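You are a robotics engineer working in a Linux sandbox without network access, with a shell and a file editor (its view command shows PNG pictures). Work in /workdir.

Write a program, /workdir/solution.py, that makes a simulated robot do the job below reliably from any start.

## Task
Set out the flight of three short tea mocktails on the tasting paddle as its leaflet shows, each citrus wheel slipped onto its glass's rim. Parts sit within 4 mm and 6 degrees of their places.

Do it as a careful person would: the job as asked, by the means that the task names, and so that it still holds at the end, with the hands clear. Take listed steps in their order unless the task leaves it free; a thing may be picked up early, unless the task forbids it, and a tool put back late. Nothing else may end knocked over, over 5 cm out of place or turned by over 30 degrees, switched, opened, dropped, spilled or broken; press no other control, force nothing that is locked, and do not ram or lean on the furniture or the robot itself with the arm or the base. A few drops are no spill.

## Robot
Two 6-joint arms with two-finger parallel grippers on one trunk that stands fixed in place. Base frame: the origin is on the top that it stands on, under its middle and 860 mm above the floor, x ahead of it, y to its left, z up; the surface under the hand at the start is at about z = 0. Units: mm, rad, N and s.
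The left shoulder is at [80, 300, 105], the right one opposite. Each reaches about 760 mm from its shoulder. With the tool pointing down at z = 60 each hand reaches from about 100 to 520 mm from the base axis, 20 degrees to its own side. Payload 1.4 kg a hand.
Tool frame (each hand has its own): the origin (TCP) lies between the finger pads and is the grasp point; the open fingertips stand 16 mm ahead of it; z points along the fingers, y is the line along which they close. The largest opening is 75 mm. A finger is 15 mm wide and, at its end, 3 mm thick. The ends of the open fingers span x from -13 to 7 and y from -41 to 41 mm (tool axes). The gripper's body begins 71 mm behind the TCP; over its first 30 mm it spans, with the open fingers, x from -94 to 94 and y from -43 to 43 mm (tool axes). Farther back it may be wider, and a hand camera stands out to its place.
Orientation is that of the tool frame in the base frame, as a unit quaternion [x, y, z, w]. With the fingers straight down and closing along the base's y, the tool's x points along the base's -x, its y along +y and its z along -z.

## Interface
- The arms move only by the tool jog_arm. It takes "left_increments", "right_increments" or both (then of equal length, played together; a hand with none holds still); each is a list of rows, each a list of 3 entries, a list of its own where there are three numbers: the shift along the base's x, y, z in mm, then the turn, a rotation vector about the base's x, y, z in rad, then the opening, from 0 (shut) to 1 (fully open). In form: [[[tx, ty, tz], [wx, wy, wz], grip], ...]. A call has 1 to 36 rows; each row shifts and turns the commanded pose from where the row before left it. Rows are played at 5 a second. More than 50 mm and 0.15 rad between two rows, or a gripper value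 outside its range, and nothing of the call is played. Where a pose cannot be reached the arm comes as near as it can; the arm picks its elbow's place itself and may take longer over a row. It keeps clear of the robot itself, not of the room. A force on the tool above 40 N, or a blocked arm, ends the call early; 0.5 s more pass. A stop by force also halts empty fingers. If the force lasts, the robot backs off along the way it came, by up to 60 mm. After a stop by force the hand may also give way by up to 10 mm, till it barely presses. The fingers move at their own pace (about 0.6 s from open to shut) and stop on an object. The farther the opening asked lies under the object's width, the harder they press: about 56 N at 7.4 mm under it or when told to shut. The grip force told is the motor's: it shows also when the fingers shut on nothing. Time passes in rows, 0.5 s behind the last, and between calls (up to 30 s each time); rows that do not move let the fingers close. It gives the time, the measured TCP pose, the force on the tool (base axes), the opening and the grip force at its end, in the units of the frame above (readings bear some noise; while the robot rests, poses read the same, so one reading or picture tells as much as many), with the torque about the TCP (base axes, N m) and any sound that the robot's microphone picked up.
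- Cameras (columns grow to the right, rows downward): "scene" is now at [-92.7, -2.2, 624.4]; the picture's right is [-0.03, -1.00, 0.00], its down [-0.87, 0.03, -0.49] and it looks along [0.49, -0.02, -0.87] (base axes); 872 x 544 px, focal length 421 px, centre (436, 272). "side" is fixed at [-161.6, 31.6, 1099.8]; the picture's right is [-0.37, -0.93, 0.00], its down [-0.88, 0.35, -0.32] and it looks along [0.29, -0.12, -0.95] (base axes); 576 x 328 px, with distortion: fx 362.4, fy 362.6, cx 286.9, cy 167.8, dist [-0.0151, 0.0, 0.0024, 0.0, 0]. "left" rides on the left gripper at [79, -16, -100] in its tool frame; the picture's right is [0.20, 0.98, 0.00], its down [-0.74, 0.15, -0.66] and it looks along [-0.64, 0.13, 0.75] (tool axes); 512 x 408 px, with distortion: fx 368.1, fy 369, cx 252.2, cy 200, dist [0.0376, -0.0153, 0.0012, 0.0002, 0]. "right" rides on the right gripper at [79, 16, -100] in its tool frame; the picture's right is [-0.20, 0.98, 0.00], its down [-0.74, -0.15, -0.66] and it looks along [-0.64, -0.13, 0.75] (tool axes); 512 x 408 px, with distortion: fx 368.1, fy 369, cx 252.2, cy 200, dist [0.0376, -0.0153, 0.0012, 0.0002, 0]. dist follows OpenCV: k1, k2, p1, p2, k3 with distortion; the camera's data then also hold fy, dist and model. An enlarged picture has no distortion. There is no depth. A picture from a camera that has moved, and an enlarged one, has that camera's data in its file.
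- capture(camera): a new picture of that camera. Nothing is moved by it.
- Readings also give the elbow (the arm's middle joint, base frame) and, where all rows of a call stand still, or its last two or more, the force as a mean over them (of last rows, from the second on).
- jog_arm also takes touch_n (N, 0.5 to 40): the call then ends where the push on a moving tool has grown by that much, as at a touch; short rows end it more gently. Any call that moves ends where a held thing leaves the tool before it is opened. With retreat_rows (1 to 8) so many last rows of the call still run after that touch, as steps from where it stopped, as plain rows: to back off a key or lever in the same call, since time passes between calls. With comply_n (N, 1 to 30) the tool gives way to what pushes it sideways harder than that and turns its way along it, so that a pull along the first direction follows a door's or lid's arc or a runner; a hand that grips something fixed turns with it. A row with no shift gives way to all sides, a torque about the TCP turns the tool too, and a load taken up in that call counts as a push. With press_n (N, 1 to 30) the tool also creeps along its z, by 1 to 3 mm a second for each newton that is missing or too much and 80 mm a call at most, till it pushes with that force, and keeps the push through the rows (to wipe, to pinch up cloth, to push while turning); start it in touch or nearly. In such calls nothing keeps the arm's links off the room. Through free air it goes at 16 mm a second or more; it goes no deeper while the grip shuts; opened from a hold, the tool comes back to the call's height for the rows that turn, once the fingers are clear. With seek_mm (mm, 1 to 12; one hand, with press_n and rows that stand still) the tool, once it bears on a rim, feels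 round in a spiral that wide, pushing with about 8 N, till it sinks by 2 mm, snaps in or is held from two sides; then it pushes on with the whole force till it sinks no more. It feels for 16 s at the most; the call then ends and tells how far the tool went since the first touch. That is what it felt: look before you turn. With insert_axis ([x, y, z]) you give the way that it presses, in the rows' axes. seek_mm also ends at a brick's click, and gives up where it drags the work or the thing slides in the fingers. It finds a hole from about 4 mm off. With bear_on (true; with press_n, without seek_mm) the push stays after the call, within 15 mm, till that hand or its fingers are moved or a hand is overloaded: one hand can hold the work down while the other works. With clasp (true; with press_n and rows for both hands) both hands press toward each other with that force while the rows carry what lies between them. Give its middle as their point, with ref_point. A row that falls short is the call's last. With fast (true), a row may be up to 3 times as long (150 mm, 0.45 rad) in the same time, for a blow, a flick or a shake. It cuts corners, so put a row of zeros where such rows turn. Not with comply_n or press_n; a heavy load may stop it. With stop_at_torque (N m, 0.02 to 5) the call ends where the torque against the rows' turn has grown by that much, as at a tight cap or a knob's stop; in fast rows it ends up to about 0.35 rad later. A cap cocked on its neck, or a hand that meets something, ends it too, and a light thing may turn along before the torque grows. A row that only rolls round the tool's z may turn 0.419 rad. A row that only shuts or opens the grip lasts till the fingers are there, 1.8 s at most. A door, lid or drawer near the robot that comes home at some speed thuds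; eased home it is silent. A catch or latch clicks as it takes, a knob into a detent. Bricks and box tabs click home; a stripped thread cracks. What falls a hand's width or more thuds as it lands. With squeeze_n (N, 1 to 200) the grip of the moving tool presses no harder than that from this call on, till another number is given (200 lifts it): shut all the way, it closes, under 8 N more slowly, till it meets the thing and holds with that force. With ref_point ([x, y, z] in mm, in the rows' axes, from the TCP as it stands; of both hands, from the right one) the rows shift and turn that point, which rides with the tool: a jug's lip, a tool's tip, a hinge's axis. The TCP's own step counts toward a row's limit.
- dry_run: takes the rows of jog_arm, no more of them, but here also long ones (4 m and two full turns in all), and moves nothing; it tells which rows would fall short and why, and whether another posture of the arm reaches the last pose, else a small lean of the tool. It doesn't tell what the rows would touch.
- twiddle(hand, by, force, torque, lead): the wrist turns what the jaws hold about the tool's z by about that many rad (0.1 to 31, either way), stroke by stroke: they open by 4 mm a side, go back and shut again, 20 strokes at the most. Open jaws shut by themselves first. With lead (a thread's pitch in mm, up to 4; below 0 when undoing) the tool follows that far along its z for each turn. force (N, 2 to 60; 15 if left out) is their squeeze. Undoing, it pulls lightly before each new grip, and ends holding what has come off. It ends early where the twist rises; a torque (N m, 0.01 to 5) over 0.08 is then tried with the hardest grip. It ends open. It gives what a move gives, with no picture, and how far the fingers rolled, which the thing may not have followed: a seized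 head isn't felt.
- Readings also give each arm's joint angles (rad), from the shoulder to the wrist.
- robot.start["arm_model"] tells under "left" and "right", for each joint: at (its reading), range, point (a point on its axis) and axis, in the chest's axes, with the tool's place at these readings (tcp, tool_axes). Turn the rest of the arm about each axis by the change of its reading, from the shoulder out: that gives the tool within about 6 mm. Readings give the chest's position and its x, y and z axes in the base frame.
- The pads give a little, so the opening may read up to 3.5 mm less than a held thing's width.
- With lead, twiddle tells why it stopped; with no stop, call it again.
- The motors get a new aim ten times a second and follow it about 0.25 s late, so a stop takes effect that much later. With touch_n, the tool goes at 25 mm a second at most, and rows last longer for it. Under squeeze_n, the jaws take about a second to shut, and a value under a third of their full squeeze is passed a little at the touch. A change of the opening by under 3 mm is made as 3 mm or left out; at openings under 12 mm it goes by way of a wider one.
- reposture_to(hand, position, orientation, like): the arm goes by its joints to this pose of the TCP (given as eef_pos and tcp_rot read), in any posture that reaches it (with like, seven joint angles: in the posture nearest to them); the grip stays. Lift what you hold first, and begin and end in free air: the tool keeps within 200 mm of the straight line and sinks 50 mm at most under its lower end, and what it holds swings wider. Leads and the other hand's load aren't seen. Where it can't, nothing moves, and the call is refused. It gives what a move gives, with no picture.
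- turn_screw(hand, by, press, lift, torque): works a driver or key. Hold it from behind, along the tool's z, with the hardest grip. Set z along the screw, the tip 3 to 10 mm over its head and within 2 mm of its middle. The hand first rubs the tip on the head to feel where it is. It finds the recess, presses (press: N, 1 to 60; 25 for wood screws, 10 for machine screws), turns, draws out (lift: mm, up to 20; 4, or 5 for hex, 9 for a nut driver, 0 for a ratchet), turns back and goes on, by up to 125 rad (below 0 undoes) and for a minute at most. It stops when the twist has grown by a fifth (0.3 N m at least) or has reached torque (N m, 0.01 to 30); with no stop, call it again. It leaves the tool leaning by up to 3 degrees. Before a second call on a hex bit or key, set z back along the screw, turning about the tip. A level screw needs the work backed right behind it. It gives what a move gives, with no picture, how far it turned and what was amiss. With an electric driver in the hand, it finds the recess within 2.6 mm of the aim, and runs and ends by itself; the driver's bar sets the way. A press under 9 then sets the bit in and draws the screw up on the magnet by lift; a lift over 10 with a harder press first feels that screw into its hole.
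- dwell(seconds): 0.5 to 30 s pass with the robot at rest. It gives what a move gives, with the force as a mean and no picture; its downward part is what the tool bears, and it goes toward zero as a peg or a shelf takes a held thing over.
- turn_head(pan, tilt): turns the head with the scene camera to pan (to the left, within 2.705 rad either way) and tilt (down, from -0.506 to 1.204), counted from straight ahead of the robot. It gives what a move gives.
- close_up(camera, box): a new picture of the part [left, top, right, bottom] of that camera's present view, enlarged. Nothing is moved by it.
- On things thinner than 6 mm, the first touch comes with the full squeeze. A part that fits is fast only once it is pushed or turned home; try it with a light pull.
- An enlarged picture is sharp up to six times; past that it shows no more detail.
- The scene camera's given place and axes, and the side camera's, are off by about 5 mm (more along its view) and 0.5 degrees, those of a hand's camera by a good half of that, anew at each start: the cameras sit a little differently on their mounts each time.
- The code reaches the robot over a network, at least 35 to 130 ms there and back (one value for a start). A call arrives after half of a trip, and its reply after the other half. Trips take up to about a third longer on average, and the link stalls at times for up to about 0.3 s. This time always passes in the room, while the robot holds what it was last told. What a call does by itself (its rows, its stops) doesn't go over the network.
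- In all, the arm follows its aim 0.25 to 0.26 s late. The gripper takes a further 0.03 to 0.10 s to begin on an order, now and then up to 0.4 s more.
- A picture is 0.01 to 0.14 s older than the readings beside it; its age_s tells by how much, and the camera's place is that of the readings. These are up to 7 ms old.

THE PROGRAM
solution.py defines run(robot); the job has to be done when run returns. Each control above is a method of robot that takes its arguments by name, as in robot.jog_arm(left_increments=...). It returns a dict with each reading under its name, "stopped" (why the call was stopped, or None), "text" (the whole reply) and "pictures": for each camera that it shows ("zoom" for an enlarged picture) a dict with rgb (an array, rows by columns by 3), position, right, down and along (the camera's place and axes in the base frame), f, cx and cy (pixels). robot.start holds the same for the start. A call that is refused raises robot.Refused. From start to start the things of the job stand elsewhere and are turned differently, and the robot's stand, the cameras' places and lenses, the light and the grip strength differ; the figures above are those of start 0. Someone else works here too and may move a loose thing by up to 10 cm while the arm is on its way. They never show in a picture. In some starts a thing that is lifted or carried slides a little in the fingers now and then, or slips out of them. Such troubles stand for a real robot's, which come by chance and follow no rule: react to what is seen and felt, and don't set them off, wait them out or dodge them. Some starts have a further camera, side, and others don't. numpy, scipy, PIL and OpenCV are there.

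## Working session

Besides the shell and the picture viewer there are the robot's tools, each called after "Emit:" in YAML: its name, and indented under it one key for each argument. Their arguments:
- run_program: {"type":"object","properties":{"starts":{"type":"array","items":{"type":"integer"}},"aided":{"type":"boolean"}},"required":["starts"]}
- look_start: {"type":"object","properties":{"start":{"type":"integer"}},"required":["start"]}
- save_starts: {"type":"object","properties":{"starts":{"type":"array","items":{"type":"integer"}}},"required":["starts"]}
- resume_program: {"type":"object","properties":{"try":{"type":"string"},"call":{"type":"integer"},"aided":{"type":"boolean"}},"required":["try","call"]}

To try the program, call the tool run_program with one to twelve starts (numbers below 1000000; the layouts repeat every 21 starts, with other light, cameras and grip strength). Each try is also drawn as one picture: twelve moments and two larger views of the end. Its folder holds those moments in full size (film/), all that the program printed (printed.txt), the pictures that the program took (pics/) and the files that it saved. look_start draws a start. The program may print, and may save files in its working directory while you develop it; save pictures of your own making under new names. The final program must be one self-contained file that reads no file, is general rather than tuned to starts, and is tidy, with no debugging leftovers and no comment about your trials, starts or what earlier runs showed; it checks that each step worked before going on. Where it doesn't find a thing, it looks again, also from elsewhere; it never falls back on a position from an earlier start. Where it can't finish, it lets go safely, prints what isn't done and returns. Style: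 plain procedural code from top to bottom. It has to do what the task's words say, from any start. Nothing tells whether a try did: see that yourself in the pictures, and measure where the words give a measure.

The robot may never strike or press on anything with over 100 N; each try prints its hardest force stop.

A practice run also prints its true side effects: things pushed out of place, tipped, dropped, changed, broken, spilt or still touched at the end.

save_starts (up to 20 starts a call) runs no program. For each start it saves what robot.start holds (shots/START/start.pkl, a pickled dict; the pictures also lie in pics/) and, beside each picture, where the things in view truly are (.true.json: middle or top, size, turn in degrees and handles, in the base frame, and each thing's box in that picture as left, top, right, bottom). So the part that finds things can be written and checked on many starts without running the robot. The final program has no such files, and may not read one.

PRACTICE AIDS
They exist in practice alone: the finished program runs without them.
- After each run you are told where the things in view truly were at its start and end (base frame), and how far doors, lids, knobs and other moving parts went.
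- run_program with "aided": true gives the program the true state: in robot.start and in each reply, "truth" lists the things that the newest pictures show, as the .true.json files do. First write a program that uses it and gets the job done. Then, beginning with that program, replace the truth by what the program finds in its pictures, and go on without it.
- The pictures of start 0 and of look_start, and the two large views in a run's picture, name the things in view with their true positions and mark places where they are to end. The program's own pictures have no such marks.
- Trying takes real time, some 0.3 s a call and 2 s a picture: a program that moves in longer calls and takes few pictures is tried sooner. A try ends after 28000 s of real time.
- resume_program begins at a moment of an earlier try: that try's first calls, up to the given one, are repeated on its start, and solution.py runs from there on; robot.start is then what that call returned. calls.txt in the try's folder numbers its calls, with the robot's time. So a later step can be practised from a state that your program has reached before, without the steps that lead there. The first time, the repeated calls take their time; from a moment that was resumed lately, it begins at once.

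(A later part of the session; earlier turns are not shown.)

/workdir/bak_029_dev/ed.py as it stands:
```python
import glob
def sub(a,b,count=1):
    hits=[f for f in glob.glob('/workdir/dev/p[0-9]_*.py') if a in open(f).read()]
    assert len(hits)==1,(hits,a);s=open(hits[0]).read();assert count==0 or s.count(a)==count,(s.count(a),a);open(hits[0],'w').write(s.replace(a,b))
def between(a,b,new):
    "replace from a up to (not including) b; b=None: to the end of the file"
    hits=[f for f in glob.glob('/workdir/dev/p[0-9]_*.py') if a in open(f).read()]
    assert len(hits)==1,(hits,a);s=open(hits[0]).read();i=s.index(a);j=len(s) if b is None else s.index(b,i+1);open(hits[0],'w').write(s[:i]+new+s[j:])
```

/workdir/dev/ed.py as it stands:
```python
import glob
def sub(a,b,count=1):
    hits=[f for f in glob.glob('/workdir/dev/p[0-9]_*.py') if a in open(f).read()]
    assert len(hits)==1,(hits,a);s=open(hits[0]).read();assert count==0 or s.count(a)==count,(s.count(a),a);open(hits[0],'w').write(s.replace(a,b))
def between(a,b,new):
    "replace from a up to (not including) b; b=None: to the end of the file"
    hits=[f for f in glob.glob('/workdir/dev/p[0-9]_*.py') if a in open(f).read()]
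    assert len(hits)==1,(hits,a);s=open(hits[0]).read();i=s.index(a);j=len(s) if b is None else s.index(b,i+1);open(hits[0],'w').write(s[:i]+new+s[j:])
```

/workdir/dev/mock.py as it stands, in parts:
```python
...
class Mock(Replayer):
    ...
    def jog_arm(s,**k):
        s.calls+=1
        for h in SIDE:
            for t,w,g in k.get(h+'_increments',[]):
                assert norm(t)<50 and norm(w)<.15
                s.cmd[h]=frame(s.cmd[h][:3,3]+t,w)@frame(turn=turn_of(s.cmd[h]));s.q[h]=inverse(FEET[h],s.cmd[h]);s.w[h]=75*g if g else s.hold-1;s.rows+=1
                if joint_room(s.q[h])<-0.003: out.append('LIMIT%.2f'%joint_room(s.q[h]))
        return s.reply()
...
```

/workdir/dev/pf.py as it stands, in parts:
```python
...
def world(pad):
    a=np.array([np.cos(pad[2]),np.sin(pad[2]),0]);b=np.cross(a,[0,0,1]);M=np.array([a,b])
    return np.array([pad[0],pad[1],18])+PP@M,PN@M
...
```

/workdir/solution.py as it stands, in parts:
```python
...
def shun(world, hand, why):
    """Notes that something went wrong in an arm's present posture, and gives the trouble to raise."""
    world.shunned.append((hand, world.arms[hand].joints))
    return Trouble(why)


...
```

```bash
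cd /workdir; sed -n 1,111p dev/p3_est.py; sed -n 200,230p dev/p3_est.py; sed -n 1,62p dev/p5_move.py
```

```text
# ---------------------------------------------------------------- the common estimate
# world.x holds small corrections, in named blocks, and world.cov how uncertain they are.

JOINT_PLAY = np.array([3.0, 3.5, 3.0, 5.0, 6.0, 6.0]) / 1000


def spread(shift, turn):
    """Standard deviations of a pose, from mm and degrees (one value or three for each)."""
    return np.r_[np.broadcast_to(shift, 3), np.broadcast_to(turn, 3) * DEG]


def set_block(world, name, deviations):
    """Starts a block anew: no correction, this uncertainty, and no ties to the others."""
    if name not in world.blocks:
        world.blocks[name] = len(world.x) + np.arange(len(deviations))
        world.x, world.cov = np.pad(world.x, (0, len(deviations))), np.pad(world.cov, (0, len(deviations)))
    block = world.blocks[name]
    world.x[block] = world.cov[block, :] = world.cov[:, block] = 0
    world.cov[block, block] = np.square(deviations)


def pose_cov(deviations, about):
    """The covariance of a pose that is uncertain along and about the axes of a frame within it."""
    turn = about[:3, :3]
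    effects = np.block([[turn, np.cross(about[:3, 3], turn.T).T], [0 * turn, turn]]) * deviations
    return effects @ effects.T


def loosen(world, name, deviations, about=np.eye(4)):
    """Adds uncertainty to a block."""
    block = world.blocks[name]
    world.cov[np.ix_(block, block)] += pose_cov(deviations, about)


def put(world, thing, parent, pose, deviations):
    """Notes that a thing is at this pose in its parent: None (the table), a hand or the paddle."""
    thing.parent, thing.pose, thing.lost, thing.sought = parent, pose, False, False
    set_block(world, thing.name, deviations)


def arm_model(world, hand, x=None):
    """Where an arm's foot truly stands, and what has to be added to its joints' readings."""
    x = world.x if x is None else x
    return Record(hand=hand, foot=FEET[hand] @ nudge(x[world.blocks[hand + " foot"]]),
                  errors=x[world.blocks[hand + " zero"]] + x[world.blocks[hand + " play"]])


def pose_of(world, name, x=None):
    """Where a hand or a thing truly is."""
    x = world.x if x is None else x
    if name is None:
        return np.eye(4)
    if name in SIDE:
        model = arm_model(world, name, x)
        return forward(model.foot, world.arms[name].joints + model.errors)
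    thing = world.things[name]
    return pose_of(world, thing.parent, x) @ thing.pose @ nudge(x[world.blocks[name]])


def grip_on(world, thing):
    """The pose of the tool in the frame of the thing that it holds."""
    return inv(pose_of(world, thing.name)) @ pose_of(world, thing.parent)


def camera_pose(world, camera, x=None):
    x = world.x if x is None else x
    mount = world.cameras[camera].mount @ nudge(x[world.blocks[camera + " camera"]])
    return pose_of(world, camera if camera in SIDE else None, x) @ mount


def sensitivity(world, relative):
    """A pose that depends on the estimate, and its change (in its own axes) with each entry."""
    pose = relative(world.x)
    back, slopes = inv(pose), np.zeros((6, len(world.x)))
    for index in range(len(world.x)):
        x = world.x.copy()
        x[index] += 1e-6
        change = (back @ relative(x) - np.eye(4)) / 1e-6
        slopes[:, index] = np.r_[change[:3, 3], change[2, 1], change[0, 2], change[1, 0]]
    return pose, slopes


def update(world, slopes, information, pull):
    """A Kalman step for evidence about slopes @ x, given as information and information @ error."""
    gain = world.cov @ slopes.T @ inv(np.eye(len(pull)) + information @ slopes @ world.cov @ slopes.T)
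    world.x += gain @ pull
    world.cov -= gain @ information @ slopes @ world.cov
    world.cov = (world.cov + world.cov.T) / 2


def read_joints(hand, reply):
    """The joint readings in this program's signs, sharpened by the finer reading of the tool's place."""
    swing, shoulder, _, elbow, pitch, yaw, roll = reply[hand + "_joint angles"]
    joints = np.array([-SIDE[hand] * swing, shoulder, elbow, pitch, SIDE[hand] * (np.pi / 2 - yaw), -SIDE[hand] * roll])
    place = forward(FEET[hand], joints)[:3, 3]
    effects = np.array([forward(FEET[hand], joints + step)[:3, 3] - place for step in np.eye(6) / 1000]) * 1000
    return joints + effects @ np.linalg.solve(effects.T @ effects + 150 ** 2 * np.eye(3), reply[hand + "_eef_pos"] - place)


def note_readings(world, reply):
    for hand, arm in world.arms.items():
        joints = read_joints(hand, reply)
        moved = abs(joints - arm.joints)
        kept = np.exp(-np.maximum(moved - 0.001, 0) / 0.02)
        play = world.blocks[hand + " play"]
        world.x[play] *= kept
        world.cov[play, :] *= kept[:, None]
        world.cov[:, play] *= kept
        loosen(world, hand + " play", JOINT_PLAY * np.sqrt(1 - kept ** 2))
        arm.joints, arm.width = joints, reply[hand + "_width"]

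        at_point = carried(back, points) @ body.planes[:, :3].T + body.planes[:, 3] - margin
        crossing = at_eye / (at_eye - at_point + 1e-9)
        enter = np.where(at_point < at_eye, crossing, 0).max(1)
        leave = np.where(at_point > at_eye, crossing, 1).min(1)
        blocked |= np.maximum(enter, 0) < np.minimum(leave, 1)
    return blocked


# ---------------------------------------------------------------- moving

FULL_OPENING = 75.0
PARK_SWING = 125 * DEG
ARMS_APART = 9.0
# What a posture has to keep from the joints' limits (rad) and from things (mm). A plan asks for
# more than the move itself, since a thing never sits in the fingers quite as it was planned.
AMPLE, SCANT, BARE = Record(room=0.055, gap=1.0), Record(room=0.015, gap=0.5), Record(room=0.005, gap=-0.5)


def shun(world, hand, why):
    """Notes that something went wrong in an arm's present posture, and gives the trouble to raise."""
    world.shunned.append((hand, world.arms[hand].joints))
    return Trouble(why)


def jog(world, hand, steps, rests=0, **options):
    """Plays steps of six numbers, then rests for some rows."""
    steps, grip = list(steps) + [np.zeros(6)] * rests, world.arms[hand].grip
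    for first in range(0, len(steps), 36):
        rows = [[step[:3].tolist(), step[3:].tolist(), grip] for step in steps[first:first + 36]]
        reply = world.robot.jog_arm(**{hand + "_increments": rows}, **options)
        note_readings(world, reply)
        hindrance = reply["stopped"] or next((key for key in reply if "out of reach" in key), None)
        if hindrance:
            raise shun(world, hand, f"the {hand} arm was stopped: {hindrance}")


def open_to(world, hand, width):
    world.arms[hand].grip = width / FULL_OPENING
    jog(world, hand, [], 3)


def shut(world, hand, squeeze):
    world.arms[hand].grip = 0.0
    jog(world, hand, [], 6, squeeze_n=squeeze)


def steps_between(poses):
    return np.array([np.r_[b[:3, 3] - a[:3, 3], turn_of(b @ inv(a))] for a, b in zip(poses, poses[1:])])


def joints_for(model, tool):
    """The joint readings at which the tool truly has this pose."""
    return inverse(model.foot, tool) - model.errors


def tool_at(model, joints):
    return forward(model.foot, joints + model.errors)


def follow(world, hand, path, pace):
    """Moves through these joint readings, at about pace mm a row."""
    path = [world.arms[hand].joints] + path
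    aims = path[:1]
    for start, end in zip(path, path[1:]):
        steps = steps_between([forward(FEET[hand], joints) for joints in np.linspace(start, end, 9)])
        count = int(8 * max(norm(steps[:, :3], axis=1).max(), 250 * norm(steps[:, 3:], axis=1).max()) / pace) + 1
        aims += list(np.linspace(start, end, count + 1)[1:])
    jog(world, hand, steps_between([forward(FEET[hand], aim) for aim in aims]), 1)
```

```bash
cd /workdir; sed -n 112,144p dev/p5_move.py; sed -n 168,300p dev/p5_move.py; cat dev/p6_find.py; sed -n 215,260p dev/p4_see.py
```

```text
        bodies += [(pose_of(world, without.name), body) for body in without.stand]
    model = arm_model(world, hand)
    model.room, model.other_arm, model.margins = packed(bodies), packed(other_arm), margins
    model.shunned = [joints for name, joints in world.shunned if name == hand]
    return model


def gaps(movers, room, most=30.0):
    """For each body in the room, how near the movers come to it."""
    found = np.full(len(room.radii), most)
    for pose, mover in movers:
        middle, points = carried(pose, mover.middle), carried(pose, mover.skin)
        for index in np.flatnonzero(norm(room.middles - middle, axis=1) - room.radii - mover.radius < found):
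            planes = room.planes[index]
            if (middle @ planes[:3] + planes[3]).max() - mover.radius < found[index]:
                found[index] = min(found[index], (points @ planes[:3] + planes[3]).max(1).min())
    return found


def arm_gaps(model, joints, width, load=()):
    """The gaps around an arm, its hand and its load; the load is given in the tool's frame.

    The robot keeps clear of itself by its readings, so those gaps are taken as read.
    """
    movers = hand_bodies(model.hand, np.eye(4), width) + list(load)
    links, read_links = arm_bodies(model.foot, joints + model.errors), arm_bodies(FEET[model.hand], joints)
    hand, read_hand = [[(tool @ pose, body) for pose, body in movers]
                       for tool in (tool_at(model, joints), forward(FEET[model.hand], joints))]
    return np.r_[gaps(hand + links[2:], model.room),
                 gaps(read_hand, packed(read_links[:2] + [(foot, PLATE_ROOM) for foot in FEET.values()])),
                 gaps(read_hand + read_links[2:], model.other_arm, 30 + ARMS_APART) - ARMS_APART]


def shortfall(model, path, width, load, limit):
    """By how much a path comes nearer to things than it should; more room is asked away from its ends."""
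    ends = [(tool_at(model, joints)[:3, 3], arm_gaps(model, joints, width, load).min()) for joints in (path[0], path[-1])]
    worst = 0.0
    for start, end in zip(path, path[1:]):
        for joints in np.linspace(start, end, int(abs(end - start) @ (25, 25, 20, 12, 10, 6)) + 2)[1:]:
            place = tool_at(model, joints)[:3, 3]
            wanted = min([22.0] + [0.65 * gap - 1.0 + 0.1 * norm(place - at) for at, gap in ends])
            worst = max(worst, wanted - arm_gaps(model, joints, width, load).min())
            if worst >= limit:
                return worst
    return worst


def travel(world, hand, goal):
    """Takes the arm to these joint readings, up and over all that stands on the table."""
    start, model, width = world.arms[hand].joints, surroundings(world, hand), world.arms[hand].width
    load = [(inv(pose_of(world, hand)) @ pose, body) for pose, body in thing_bodies(world, held_by(world, hand))]
    near = norm((tool_at(model, goal) - tool_at(model, start))[:2, 3]) < 80
    heights = [0, 110] * bool(near or load) + [145, 170, 200, 230, 260]
    best, least = None, 8.0
    for attempt in range(300):
        height = heights[attempt] if attempt < len(heights) else world.random.uniform(130, 300)
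        sides = []
        for joints in (start, goal):
            aside = world.random.uniform((-40, -0.2, -0.3), (100, 0.4, 0.3)) * (attempt >= len(heights))
            halfway = (tool_at(model, joints)[2, 3] + height) / 2
            sides.append([joints, raised(model, joints, halfway, *(world.random.uniform() * aside)),
                          raised(model, joints, height, *aside)])
        path = sides[0] + sides[1][::-1]
        short = shortfall(model, path, width, load, least)
        if short < least:
            best, least = path, short
        if least <= attempt / 40:
            break
    if best is None:
        raise Trouble(f"no clear way for the {hand} arm")
    follow(world, hand, best[1:], 18.0 if load else 28.0)


def parked(hand, swing=PARK_SWING):
    """Joint readings with the hand drawn in and raised, swung to the arm's own side."""
    return np.r_[swing * SIDE[hand], inverse(np.eye(4), frame((260, 0, 230)) @ hand_turn(0, 25 * DEG))[1:]]


def park(world, hand, swing=PARK_SWING):
    """Takes an arm out of the way; one that holds something stays over the table."""
    goal = parked(hand, 30 * DEG if held_by(world, hand) else swing)
    if abs(world.arms[hand].joints - goal).max() > 0.2:
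        travel(world, hand, goal)


# ---------------------------------------------------------------- finding things

# Least and most hue (degrees), saturation and brightness.
COLOURS = {"red": ((-25, 0.4, 0.1), (14, 1, 1)), "orange": ((19, 0.5, 0.3), (39, 1, 1)),
           "yellow": ((31, 0.5, 0.2), (58, 1, 1)), "lemon": ((41, 0.45, 0.2), (64, 1, 1)),
           "green": ((60, 0.25, 0.1), (160, 1, 1)), "lime": ((67, 0.3, 0.1), (160, 1, 1)),
           "white": ((-60, 0, 0.4), (300, 0.24, 1)), "black": ((-60, 0, 0), (300, 0.45, 0.42))}
TABLE_LOW, TABLE_HIGH = (0, -620), (540, 620)


def colour_mask(picture, colour):
    hsv = cv2.cvtColor(cv2.blur(picture.rgb.astype(np.float32) / 255, (3, 3)), cv2.COLOR_RGB2HSV)
    hsv[..., 0] = (hsv[..., 0] + 60) % 360 - 60
    return cv2.inRange(hsv, *np.array(COLOURS[colour], float)).astype(np.float32) / 255


def has_colour(world, picture, thing):
    """Whether a picture shows a thing's colour where the thing is thought to be."""
    pixels = project(picture, carried(as_seen(world, picture.camera, thing.name)[0], thing.shape.patch))
    return sample(colour_mask(picture, thing.colour), pixels[None]).mean() > 0.3


def likeness(picture, thing, mask, relative, guesses, blur):
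    """How well a picture shows a thing's outline and colour, for each of many changes of its pose."""
    tint, scores = np.ones(len(guesses)), np.zeros(len(guesses))
    if thing.colour:
        tint = sample(mask, moved_pixels(picture, thing.shape.patch, relative, guesses)).mean(1)
    if tint.max() > 0.4:
        edge = thing.shape.outline(inv(relative)[:3, 3])
        edge = edge[::len(edge) // 100 + 1]
        roundness = 1 - np.square(doubled(drawn(picture, edge, relative)[1]).mean(0)).sum()
        scores[tint > 0.4] = edge_scores(picture, edge, relative, guesses[tint > 0.4], blur) * np.sqrt(abs(roundness))
    return scores * np.sqrt(tint)


def likely_poses(world, picture, thing, rests, least_score):
    """The few poses at which a picture looks most like a thing that rests in one of these ways, each with its score."""
    back, mask = inv(camera_pose(world, picture.camera)), thing.colour and colour_mask(picture, thing.colour)
    step = 6.0 if thing.kind in ("paddle", "tray") else 3.0
    places = np.mgrid[TABLE_LOW[0]:TABLE_HIGH[0]:step, TABLE_LOW[1]:TABLE_HIGH[1]:step, 0:1].reshape(3, -1).T
    pixels = project(picture, carried(back, places + rests[0][2, 3] * UP))
    places = places[(pixels > 0).all(1) & (pixels < picture.size).all(1)]
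    cells, scores = places[:, :2] // (inv(back)[2, 3] * step / 15) @ (1, 100), np.zeros((len(places), len(rests)))
    for cell in np.unique(cells):
        middle = places[cells == cell].mean(0)
        for k, rest in enumerate(rests):
            relative = back @ frame(middle) @ rest
            shifts = np.pad((places[cells == cell] - middle) @ rest[:3, :3], ((0, 0), (0, 3)))
            scores[cells == cell, k] = likeness(picture, thing, mask, relative, shifts, 0.45 * step * picture.f / relative[2, 3])
    best, found = scores.max(1), []
    while len(found) < 8 and best.max(initial=0) > least_score:
        index = best.argmax()
        found.append((best[index], frame(places[index]) @ rests[scores[index].argmax()]))
        best[norm(places - places[index], axis=1) < 5 * step] = 0
    return found


def level_axes(pose):
    """The table's axes in the frame of a thing with this pose."""
    return frame(turn=-turn_of(pose))


def find_resting(world, pictures, thing, rests, play, least_score):
    """Searches pictures for a thing that rests in one of these ways, give or take so many mm and degrees."""
    others = [other for other in known_things(world) if other.parent not in SIDE]
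    taken = packed([(pose_of(world, other.name), body) for other in others for body in other.shape.solids]
                   + FIXTURES[:3] + [(foot, ARM_FOOT) for foot in FEET.values()])
    found = []
    for picture in pictures:
        eye, bodies = camera_pose(world, picture.camera)[:3, 3], covers(world, picture.camera, thing)
        for score, pose in likely_poses(world, picture, thing, rests, least_score):
            covered = hidden(carried(pose, thing.shape.outline(carried(inv(pose), eye))[:, :3]), eye, bodies).mean()
            score -= 0.1 * sum(norm(pose[:3, 3] - place) < 12 for place in thing.refuted)
            if covered < 0.6 and -6 < gaps([(pose, body) for body in thing.shape.solids], taken).min() < 10:
                found.append((score, pose, picture))
    for score, pose, picture in sorted(found, key=lambda entry: -entry[0]):
        thing.stand = thing.shape.stand
        put(world, thing, None, pose, spread(0, 0))
        loosen(world, thing.name, spread((50, 50, play), (play, play, 20)), level_axes(pose))
        seen_within = pose_cov(spread((4, 4, 1e3), (1e3, 1e3, 4)), level_axes(pose))
        update(world, as_seen(world, picture.camera, thing.name)[1], inv(seen_within), np.zeros(6))
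        if score > least_score - 0.1 and verdict(world, [picture], thing) and (not thing.colour or has_colour(world, picture, thing)):
            return
    thing.lost = True


FLASK_ON_SIDE = [frame(19 * UP, heading * DEG * UP) @ frame((-35, 0, 0), (0, 90 * DEG, 0)) for heading in range(0, 360, 8)]


def find(world, pictures, thing):
    """Notes where pictures show a lost thing; a flask that was dropped may be on its side or on the paddle."""
    upright = [frame(thing.shape.height * UP, turn * UP) for turn in thing.shape.turns]
    find_resting(world, pictures, thing, upright, 0.015, thing.shape.least_score)
    if thing.lost and thing.dropped and thing.kind == "flask":
        rests = [frame(height * UP) @ rest for height in (0, PADDLE_TOP) for rest in upright + FLASK_ON_SIDE]
        find_resting(world, pictures, thing, rests, 2.0, 0.21)


def lost_things(world):
    return [thing for thing in world.things.values() if thing.lost]


def lose(world, thing, why):
    """Notes that a thing is not where it was thought to be, and gives the trouble to raise."""
    thing.refuted.append(pose_of(world, thing.name)[:3, 3])
    thing.parent, thing.lost = None, True
    return Trouble(f"the {thing.name} {why}")


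TABLE_POINTS = np.mgrid[35:490:30, -570:571:30, 15:16].reshape(3, -1).T


def in_sight(lens, pose, bodies):
    """Which of the table's points a camera with this pose has plainly in view."""
    points = carried(inv(pose), TABLE_POINTS)
    seen = (points[:, 2] > 0) & (abs(project(lens, points) / lens.size - 0.5) < 0.44).all(1)
    seen[seen] = ~hidden(TABLE_POINTS[seen], pose[:3, 3], bodies, 6.0)
    return seen


def survey(world):
    """Looks over the table from above with the arms swung back and, while anything is lost, swung forward.

    Gives the points of the table that stayed unseen.
    """
    unseen, empty = np.ones(len(TABLE_POINTS), bool), [hand for hand in SIDE if not held_by(world, hand)]
    for swing in (PARK_SWING, 0.0):
        for hand in SIDE:
            park(world, hand, swing)
        for hand in empty:
            follow(world, hand, [np.r_[swing * SIDE[hand], 0.3, 0.75, 1.45, 0, 0]], 28.0)
        pictures = [take_picture(world, "scene", [(x, y, z) for x in (10, 490) for y in ys for z in (0, 90)])
                    for ys in ((-230, 230), (-600, -150), (150, 600))]
        for thing in known_things(world) if swing else []:
            if thing.parent is None and verdict(world, pictures, thing) is False:
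                thing.lost = True
        for thing in lost_things(world):
            find(world, pictures, thing)
        unseen &= ~in_sight(world.cameras["scene"], camera_pose(world, "scene"), covers(world, "scene", world.things["paddle"]))
        for hand in empty:
            follow(world, hand, [parked(hand, swing)], 28.0)
        if not lost_things(world):
            break
    return unseen


def lookout(world, hand, unseen):
    """The joint readings at which a hand's camera has most of these points of the table near and in view."""
    model, lens, best = surroundings(world, hand), world.cameras[hand], Record(hand=hand, seen=unseen & False)
    others = thing_bodies(world, known_things(world)) + robot_bodies(world, OTHER[hand]) + FIXTURES[1:3]
    for attempt in range(5000):
        if attempt > 3000 and best.seen.any():
            joints = world.random.normal(best.joints, world.random.uniform(0.02, 0.2))
        else:
            joints = world.random.uniform((-2.3, -0.9, 0.8, 0.5, -0.9, -2.0), (2.3, 0.8, 2.1, 1.5, 0.9, 2.0))
        tool = tool_at(model, joints)
        camera = tool @ lens.mount
        if joint_room(joints) < 0.04 or not (165 < tool[2, 3] < 330 and camera[2, 3] > 200 and tool[2, 2] < -0.6):
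            continue
        seen = unseen & (norm((TABLE_POINTS - camera[:3, 3])[:, :2], axis=1) < 1.3 * camera[2, 3]) & in_sight(lens, camera, [])
        if seen.sum() > best.seen.sum():
            own = arm_bodies(model.foot, joints + model.errors) + hand_bodies(hand, tool, FULL_OPENING, False)
            seen &= in_sight(lens, camera, own)
        if seen.sum() > best.seen.sum():
            seen &= in_sight(lens, camera, others)
        if seen.sum() > best.seen.sum() and arm_gaps(model, joints, FULL_OPENING).min() > 25:
            best.joints, best.seen = joints, seen
    return best


def search(world, unseen):
    """Looks for what is still lost with the hands' cameras, first at the points of the table that stayed unseen."""
    for _ in range(12):
        if not lost_things(world) or any(held_by(world, hand) for hand in SIDE):
            break
        view = max([lookout(world, hand, unseen) for hand in SIDE], key=lambda view: view.seen.sum())
        if not view.seen.any():
            unseen = np.ones(len(unseen), bool)
            continue
        park(world, OTHER[view.hand])
        open_to(world, view.hand, FULL_OPENING)
        travel(world, view.hand, view.joints)
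        picture, unseen = take_picture(world, view.hand), unseen & ~view.seen
        for thing in lost_things(world):
            find(world, [picture], thing)
    for thing in lost_things(world):
        thing.sought = True


            world.x, world.cov = kept
    return None if np.isnan(supports).all() else bool(np.nanmax(supports) >= thing.shape.least_support)


def look(world, cameras, things, margin):
    """Takes pictures around the last of some things, and gives the verdict on each."""
    pictures = [take_picture(world, camera, extent(world, things[-1], margin)) for camera in cameras]
    return [verdict(world, pictures, thing) for thing in things]


def extent(world, thing, margin):
    """Points that span a thing and a margin around it."""
    points = carried(pose_of(world, thing.name), np.vstack([body.skin for body in thing.shape.solids]))
    low, high = points.min(0) - (margin, margin, 0), points.max(0) + (margin, margin, margin / 3)
    return np.array([(x, y, z) for x in (low[0], high[0]) for y in (low[1], high[1]) for z in (low[2], high[2])])
```

```bash
cd /workdir; sed -n 1,45p dev/p4_see.py; cat dev/logw.py | head -40
```

```text
# ---------------------------------------------------------------- pictures

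def project(lens, points):
    """Pixel places of points in a camera's frame; the first pixel's middle is (0.5, 0.5)."""
    return lens.centre + lens.f * points[..., :2] / np.maximum(points[..., 2:], 1.0)


def prepared(camera, shot):
    """A picture with its map of edges: their strength by direction, as cosine and sine of twice the angle."""
    shade = np.log(cv2.GaussianBlur(shot["rgb"].astype(np.float32), (0, 0), 0.9) + 12)
    dx, dy = cv2.Scharr(shade, -1, 1, 0) / 32, cv2.Scharr(shade, -1, 0, 1) / 32
    tensor = cv2.GaussianBlur(np.dstack([(dx * dx - dy * dy).sum(2), 2 * (dx * dy).sum(2)]), (0, 0), 0.7)
    energy = norm(tensor, axis=2, keepdims=True)
    grain = max(6 * float(np.percentile(energy, 35)), 1e-4)
    return Record(camera=camera, rgb=shot["rgb"], shade=shade, f=shot["f"], centre=np.array([shot["cx"], shot["cy"]]),
                  size=np.array(shade.shape[1::-1]), tensor=tensor / grain, edges={0: tensor / (energy + grain)})


def edge_map(picture, blur):
    """The map of edges, spread out by about so many pixels."""
    level = max(0, round(np.log2(max(blur, 0.1)) + 0.5))
    if level not in picture.edges:
        sigma = 2 ** (level - 0.5)
        picture.edges[level] = cv2.GaussianBlur(picture.edges[0], (0, 0), sigma) * np.float32(np.hypot(1, sigma / 2.5))
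    return picture.edges[level]


def sample(image, pixels):
    return cv2.remap(image, (pixels - 0.5).astype(np.float32), None, cv2.INTER_LINEAR)


def take_picture(world, camera, points=None):
    """An enlarged picture that just holds these points, or the camera's whole view."""
    lens = world.cameras[camera]
    middle, half = lens.size / 2, lens.size / 2
    if points is not None:
        pixels = np.clip(project(lens, carried(inv(camera_pose(world, camera)), points)), 0, lens.size)
        share = np.clip((np.ptp(pixels, axis=0) / lens.size).max() * 1.1, 1 / 5.5, 1)
        half = lens.size * share / 2
        middle = np.clip((pixels.min(0) + pixels.max(0)) / 2, half, lens.size - half)
    reply = world.robot.close_up(camera=camera, box=[int(v) for v in np.r_[middle - half, middle + half]])
    return prepared(camera, reply["pictures"]["zoom"])


# ---------------------------------------------------------------- fitting outlines

import pickle as _pk, sys as _sys, traceback as _tb
class _Log:
    def __init__(s,robot):
        s.r=robot; s.start=robot.start; s.Refused=robot.Refused; s.L=[('start',{},s.strip(robot.start))]
    def strip(s,r):
        d=dict(r); d['pictures']={k:{a:b for a,b in v.items() if a!='rgb'} for k,v in r.get('pictures',{}).items()}; return d
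    def __getattr__(s,n):
        def f(**k):
            try: r=getattr(s.r,n)(**k)
            except s.Refused as e:
                s.L.append((n,k,{'refused':str(e)})); raise
            s.L.append((n,k,s.strip(r))); return r
        return f
_run=run
def run(robot):
    lg=_Log(robot); globals()['_LG']=lg; so=_sys.stdout; fo=open('log.txt','w')
    class W:
        nl=True
        def write(s,t):
            if s.nl and t.strip(): fo.write('[%d] '%(len(lg.L)-1))
            fo.write(t); fo.flush(); s.nl=t.endswith('\n')
        def flush(s): pass
    _sys.stdout=W()
    try: _run(lg)
    except Exception:
        t=_tb.format_exc(); print(t); so.write(t[-600:])
    finally:
        _sys.stdout=so; fo.close(); _pk.dump(lg.L,open('log.pkl','wb')); _pk.dump(globals().get('_FITS'),open('fits.pkl','wb')); _pk.dump(globals().get('_EV'),open('events.pkl','wb'))
```

```bash
cd /workdir; export OMP_NUM_THREADS=1 OPENBLAS_NUM_THREADS=1; PYTHONPATH=dev python3 - <<'EOF'
from ed import *
sub("None (the table), a hand or the paddle.","None (the table), a hand or another thing.")
sub('''        reply = world.robot.jog_arm(**{hand + "_increments": rows}, **options)
''','''        try:
            reply = world.robot.jog_arm(**{hand + "_increments": rows}, **options)
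        except world.robot.Refused as refusal:
            raise shun(world, hand, f"a move of the {hand} arm was refused: {refusal}")
''')
EOF
cat dev/p[0-9]_*.py > solution.py; python3 -m py_compile solution.py && wc solution.py; python3 -m pyflakes solution.py 2>&1 | head; grep -n "open(\|pickle\|truth" solution.py; awk 'length>135' solution.py | wc -l; tail -n +6 tmp/mockA.txt | cut -c1-200; tail -n +5 tmp/mockB.txt | cut -c1-200; (timeout 150 python3 dev/mock.py 4 > tmp/m4.txt 2>&1 &); timeout 150 python3 dev/mock.py 14; sleep 12; cat tmp/m4.txt; mkdir -p bak_033; cp dev/p[0-9]_*.py solution.py bak_033/
```

```text
 1693 10583 84750 solution.py
python3.13: No module named pyflakes
1
8 f0R10/0 f1R10/0 f2R10/0 g2L34/2 g1L20/1 g0L10/0 b2R5/20 b1L5/22 b0R35/23 w0R0/5 w1R0/5 w2R10/2 c0R31/15l2 c1R31/15l2 c2R41/10l1 70s 666
10 f0R10/0 f1R10/0 f2R10/0 g2R20/0 g1L20/1 g0L10/0 b2R5/20 b1L10/21 b0L10/21 (5s) w0R0/5 (4s) w1R0/5 (6s) (6s) w2R10/2 c0L41/9 (9s) (18s)l0 c2R41/10 (24s)l1 c1R31/15 (22s)l2 365s 664
12 f0R20/1 f1R10/0 f2R10/0 g2R20/0 g1L10/0 g0L10/0 b2R5/20 b1L10/20 b0L5/21 w0R0/6 w1R0/5 w2R10/2 c2R41/10l1 c0L41/9l0 c1R31/14 (5s)l2 133s 664
16 f0R10/0 f1R10/0 f2R10/0 g2R34/2 g1L20/1 g0L0/2 b2R5/20 b1L5/21 b0L10/21 w0R10/6 w1R0/5 w2R10/2 c0L41/9 (4s)l0 c2R41/10l1 c1R31/15l2 109s 663
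18 f0R41/3 f1R20/1 f2L10/1 g2L10/0 g1L10/0 g0L10/0 b2L5/20 b1L5/20 b0L20/22 w0R15/11 w1R0/6 w2R10/2 c2L20/18 (4s)l3 c0L41/10l0 c1R31/15l2 121s 664
9 f0R10/0 f1R10/0 f2R10/0 g2R27/1 g1L20/1 g0L10/0 b2R5/20 b1L5/20 b0L5/20 w0R0/5 w1R0/5 w2R10/2 c2R41/11l0 c0L41/8l0 c1R31/14l2 84s 667
11 f0L34/2 f1L15/2 f2R10/0 g2L10/0 g1L10/0 g0L10/1 b2L5/20 b1L5/20 b0L10/21 w0R34/9 w1R10/6 w2R10/2 c0L41/11l0 c2R41/9l1 c1R31/14l2 71s 667
13 f0R20/0 f1R10/0 f2R15/1 g2L20/1 g1L10/0 g0L10/1 b2R5/20 (6s) b1L5/20 (5s) (6s) b0L20/21 (12s) w0R0/5 w1R0/6 w2R10/2 c0L41/10l0 c2R41/9l1 c1R31/15l2 391s 669
15 f0L20/1 f1R20/1 f2R10/0 g2L10/0 g1L20/1 g0L10/1 b2L5/20 b1L5/20 b0L5/20 w0R15/8 w1R0/6 w2R10/2 c0L41/11l0 c2L20/18 (6s)l3 c1R31/14l2 100s 670
17 f0R20/0 f1R10/0 f2R10/0 g2R10/0 g1L10/0 g0L10/0 b2L5/22 b1L10/20 b0L20/20 w0R0/6 w1R0/5 w2R10/2 c0L41/10 (5s)l0 c2R41/9l1 c1R31/14l2 95s 662
19 f0R41/3 f1R27/2 f2R10/0 g2L10/0 g1L10/0 g0L10/0 b2L5/20 b1L5/20 b0L5/20 w0R15/11 w1R10/6 w2R10/2 c2L20/21 (9s)l3 c0L35/12l1 c1R31/14l2 116s 663
14 f2R10/1 f1R10/0 f0R10/0 g0L41/4 g1L27/1 g2L10/0 b0R5/20 b1R40/22 b2L20/21 w2R20/9 w1R13/8 w0R10/5 c0R10/23l3 c1R20/58l3F c2L41/49l1F 70s 665
4 f0L10/0 f1R27/1 f2R10/0 g2L10/0 g1L10/1 g0L10/0 b2L5/20 b1L5/20 b0L5/20 w0R13/13 w1R10/6 w2R10/2 c2L20/18l3 c0L41/11l0 c1R31/14l2 77s 667
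```

```bash
cd /workdir; wc -l dev/p[0-9]_*.py; grep -c "^def run" solution.py; grep "^def " solution.py | sed 's/(.*//' | sort | uniq -d
```

```text
  121 dev/p1_base.py
  226 dev/p2_shapes.py
  207 dev/p3_est.py
  229 dev/p4_see.py
  222 dev/p5_move.py
  189 dev/p6_find.py
  159 dev/p7_job.py
  340 dev/p8_run.py
 1693 total
1
```

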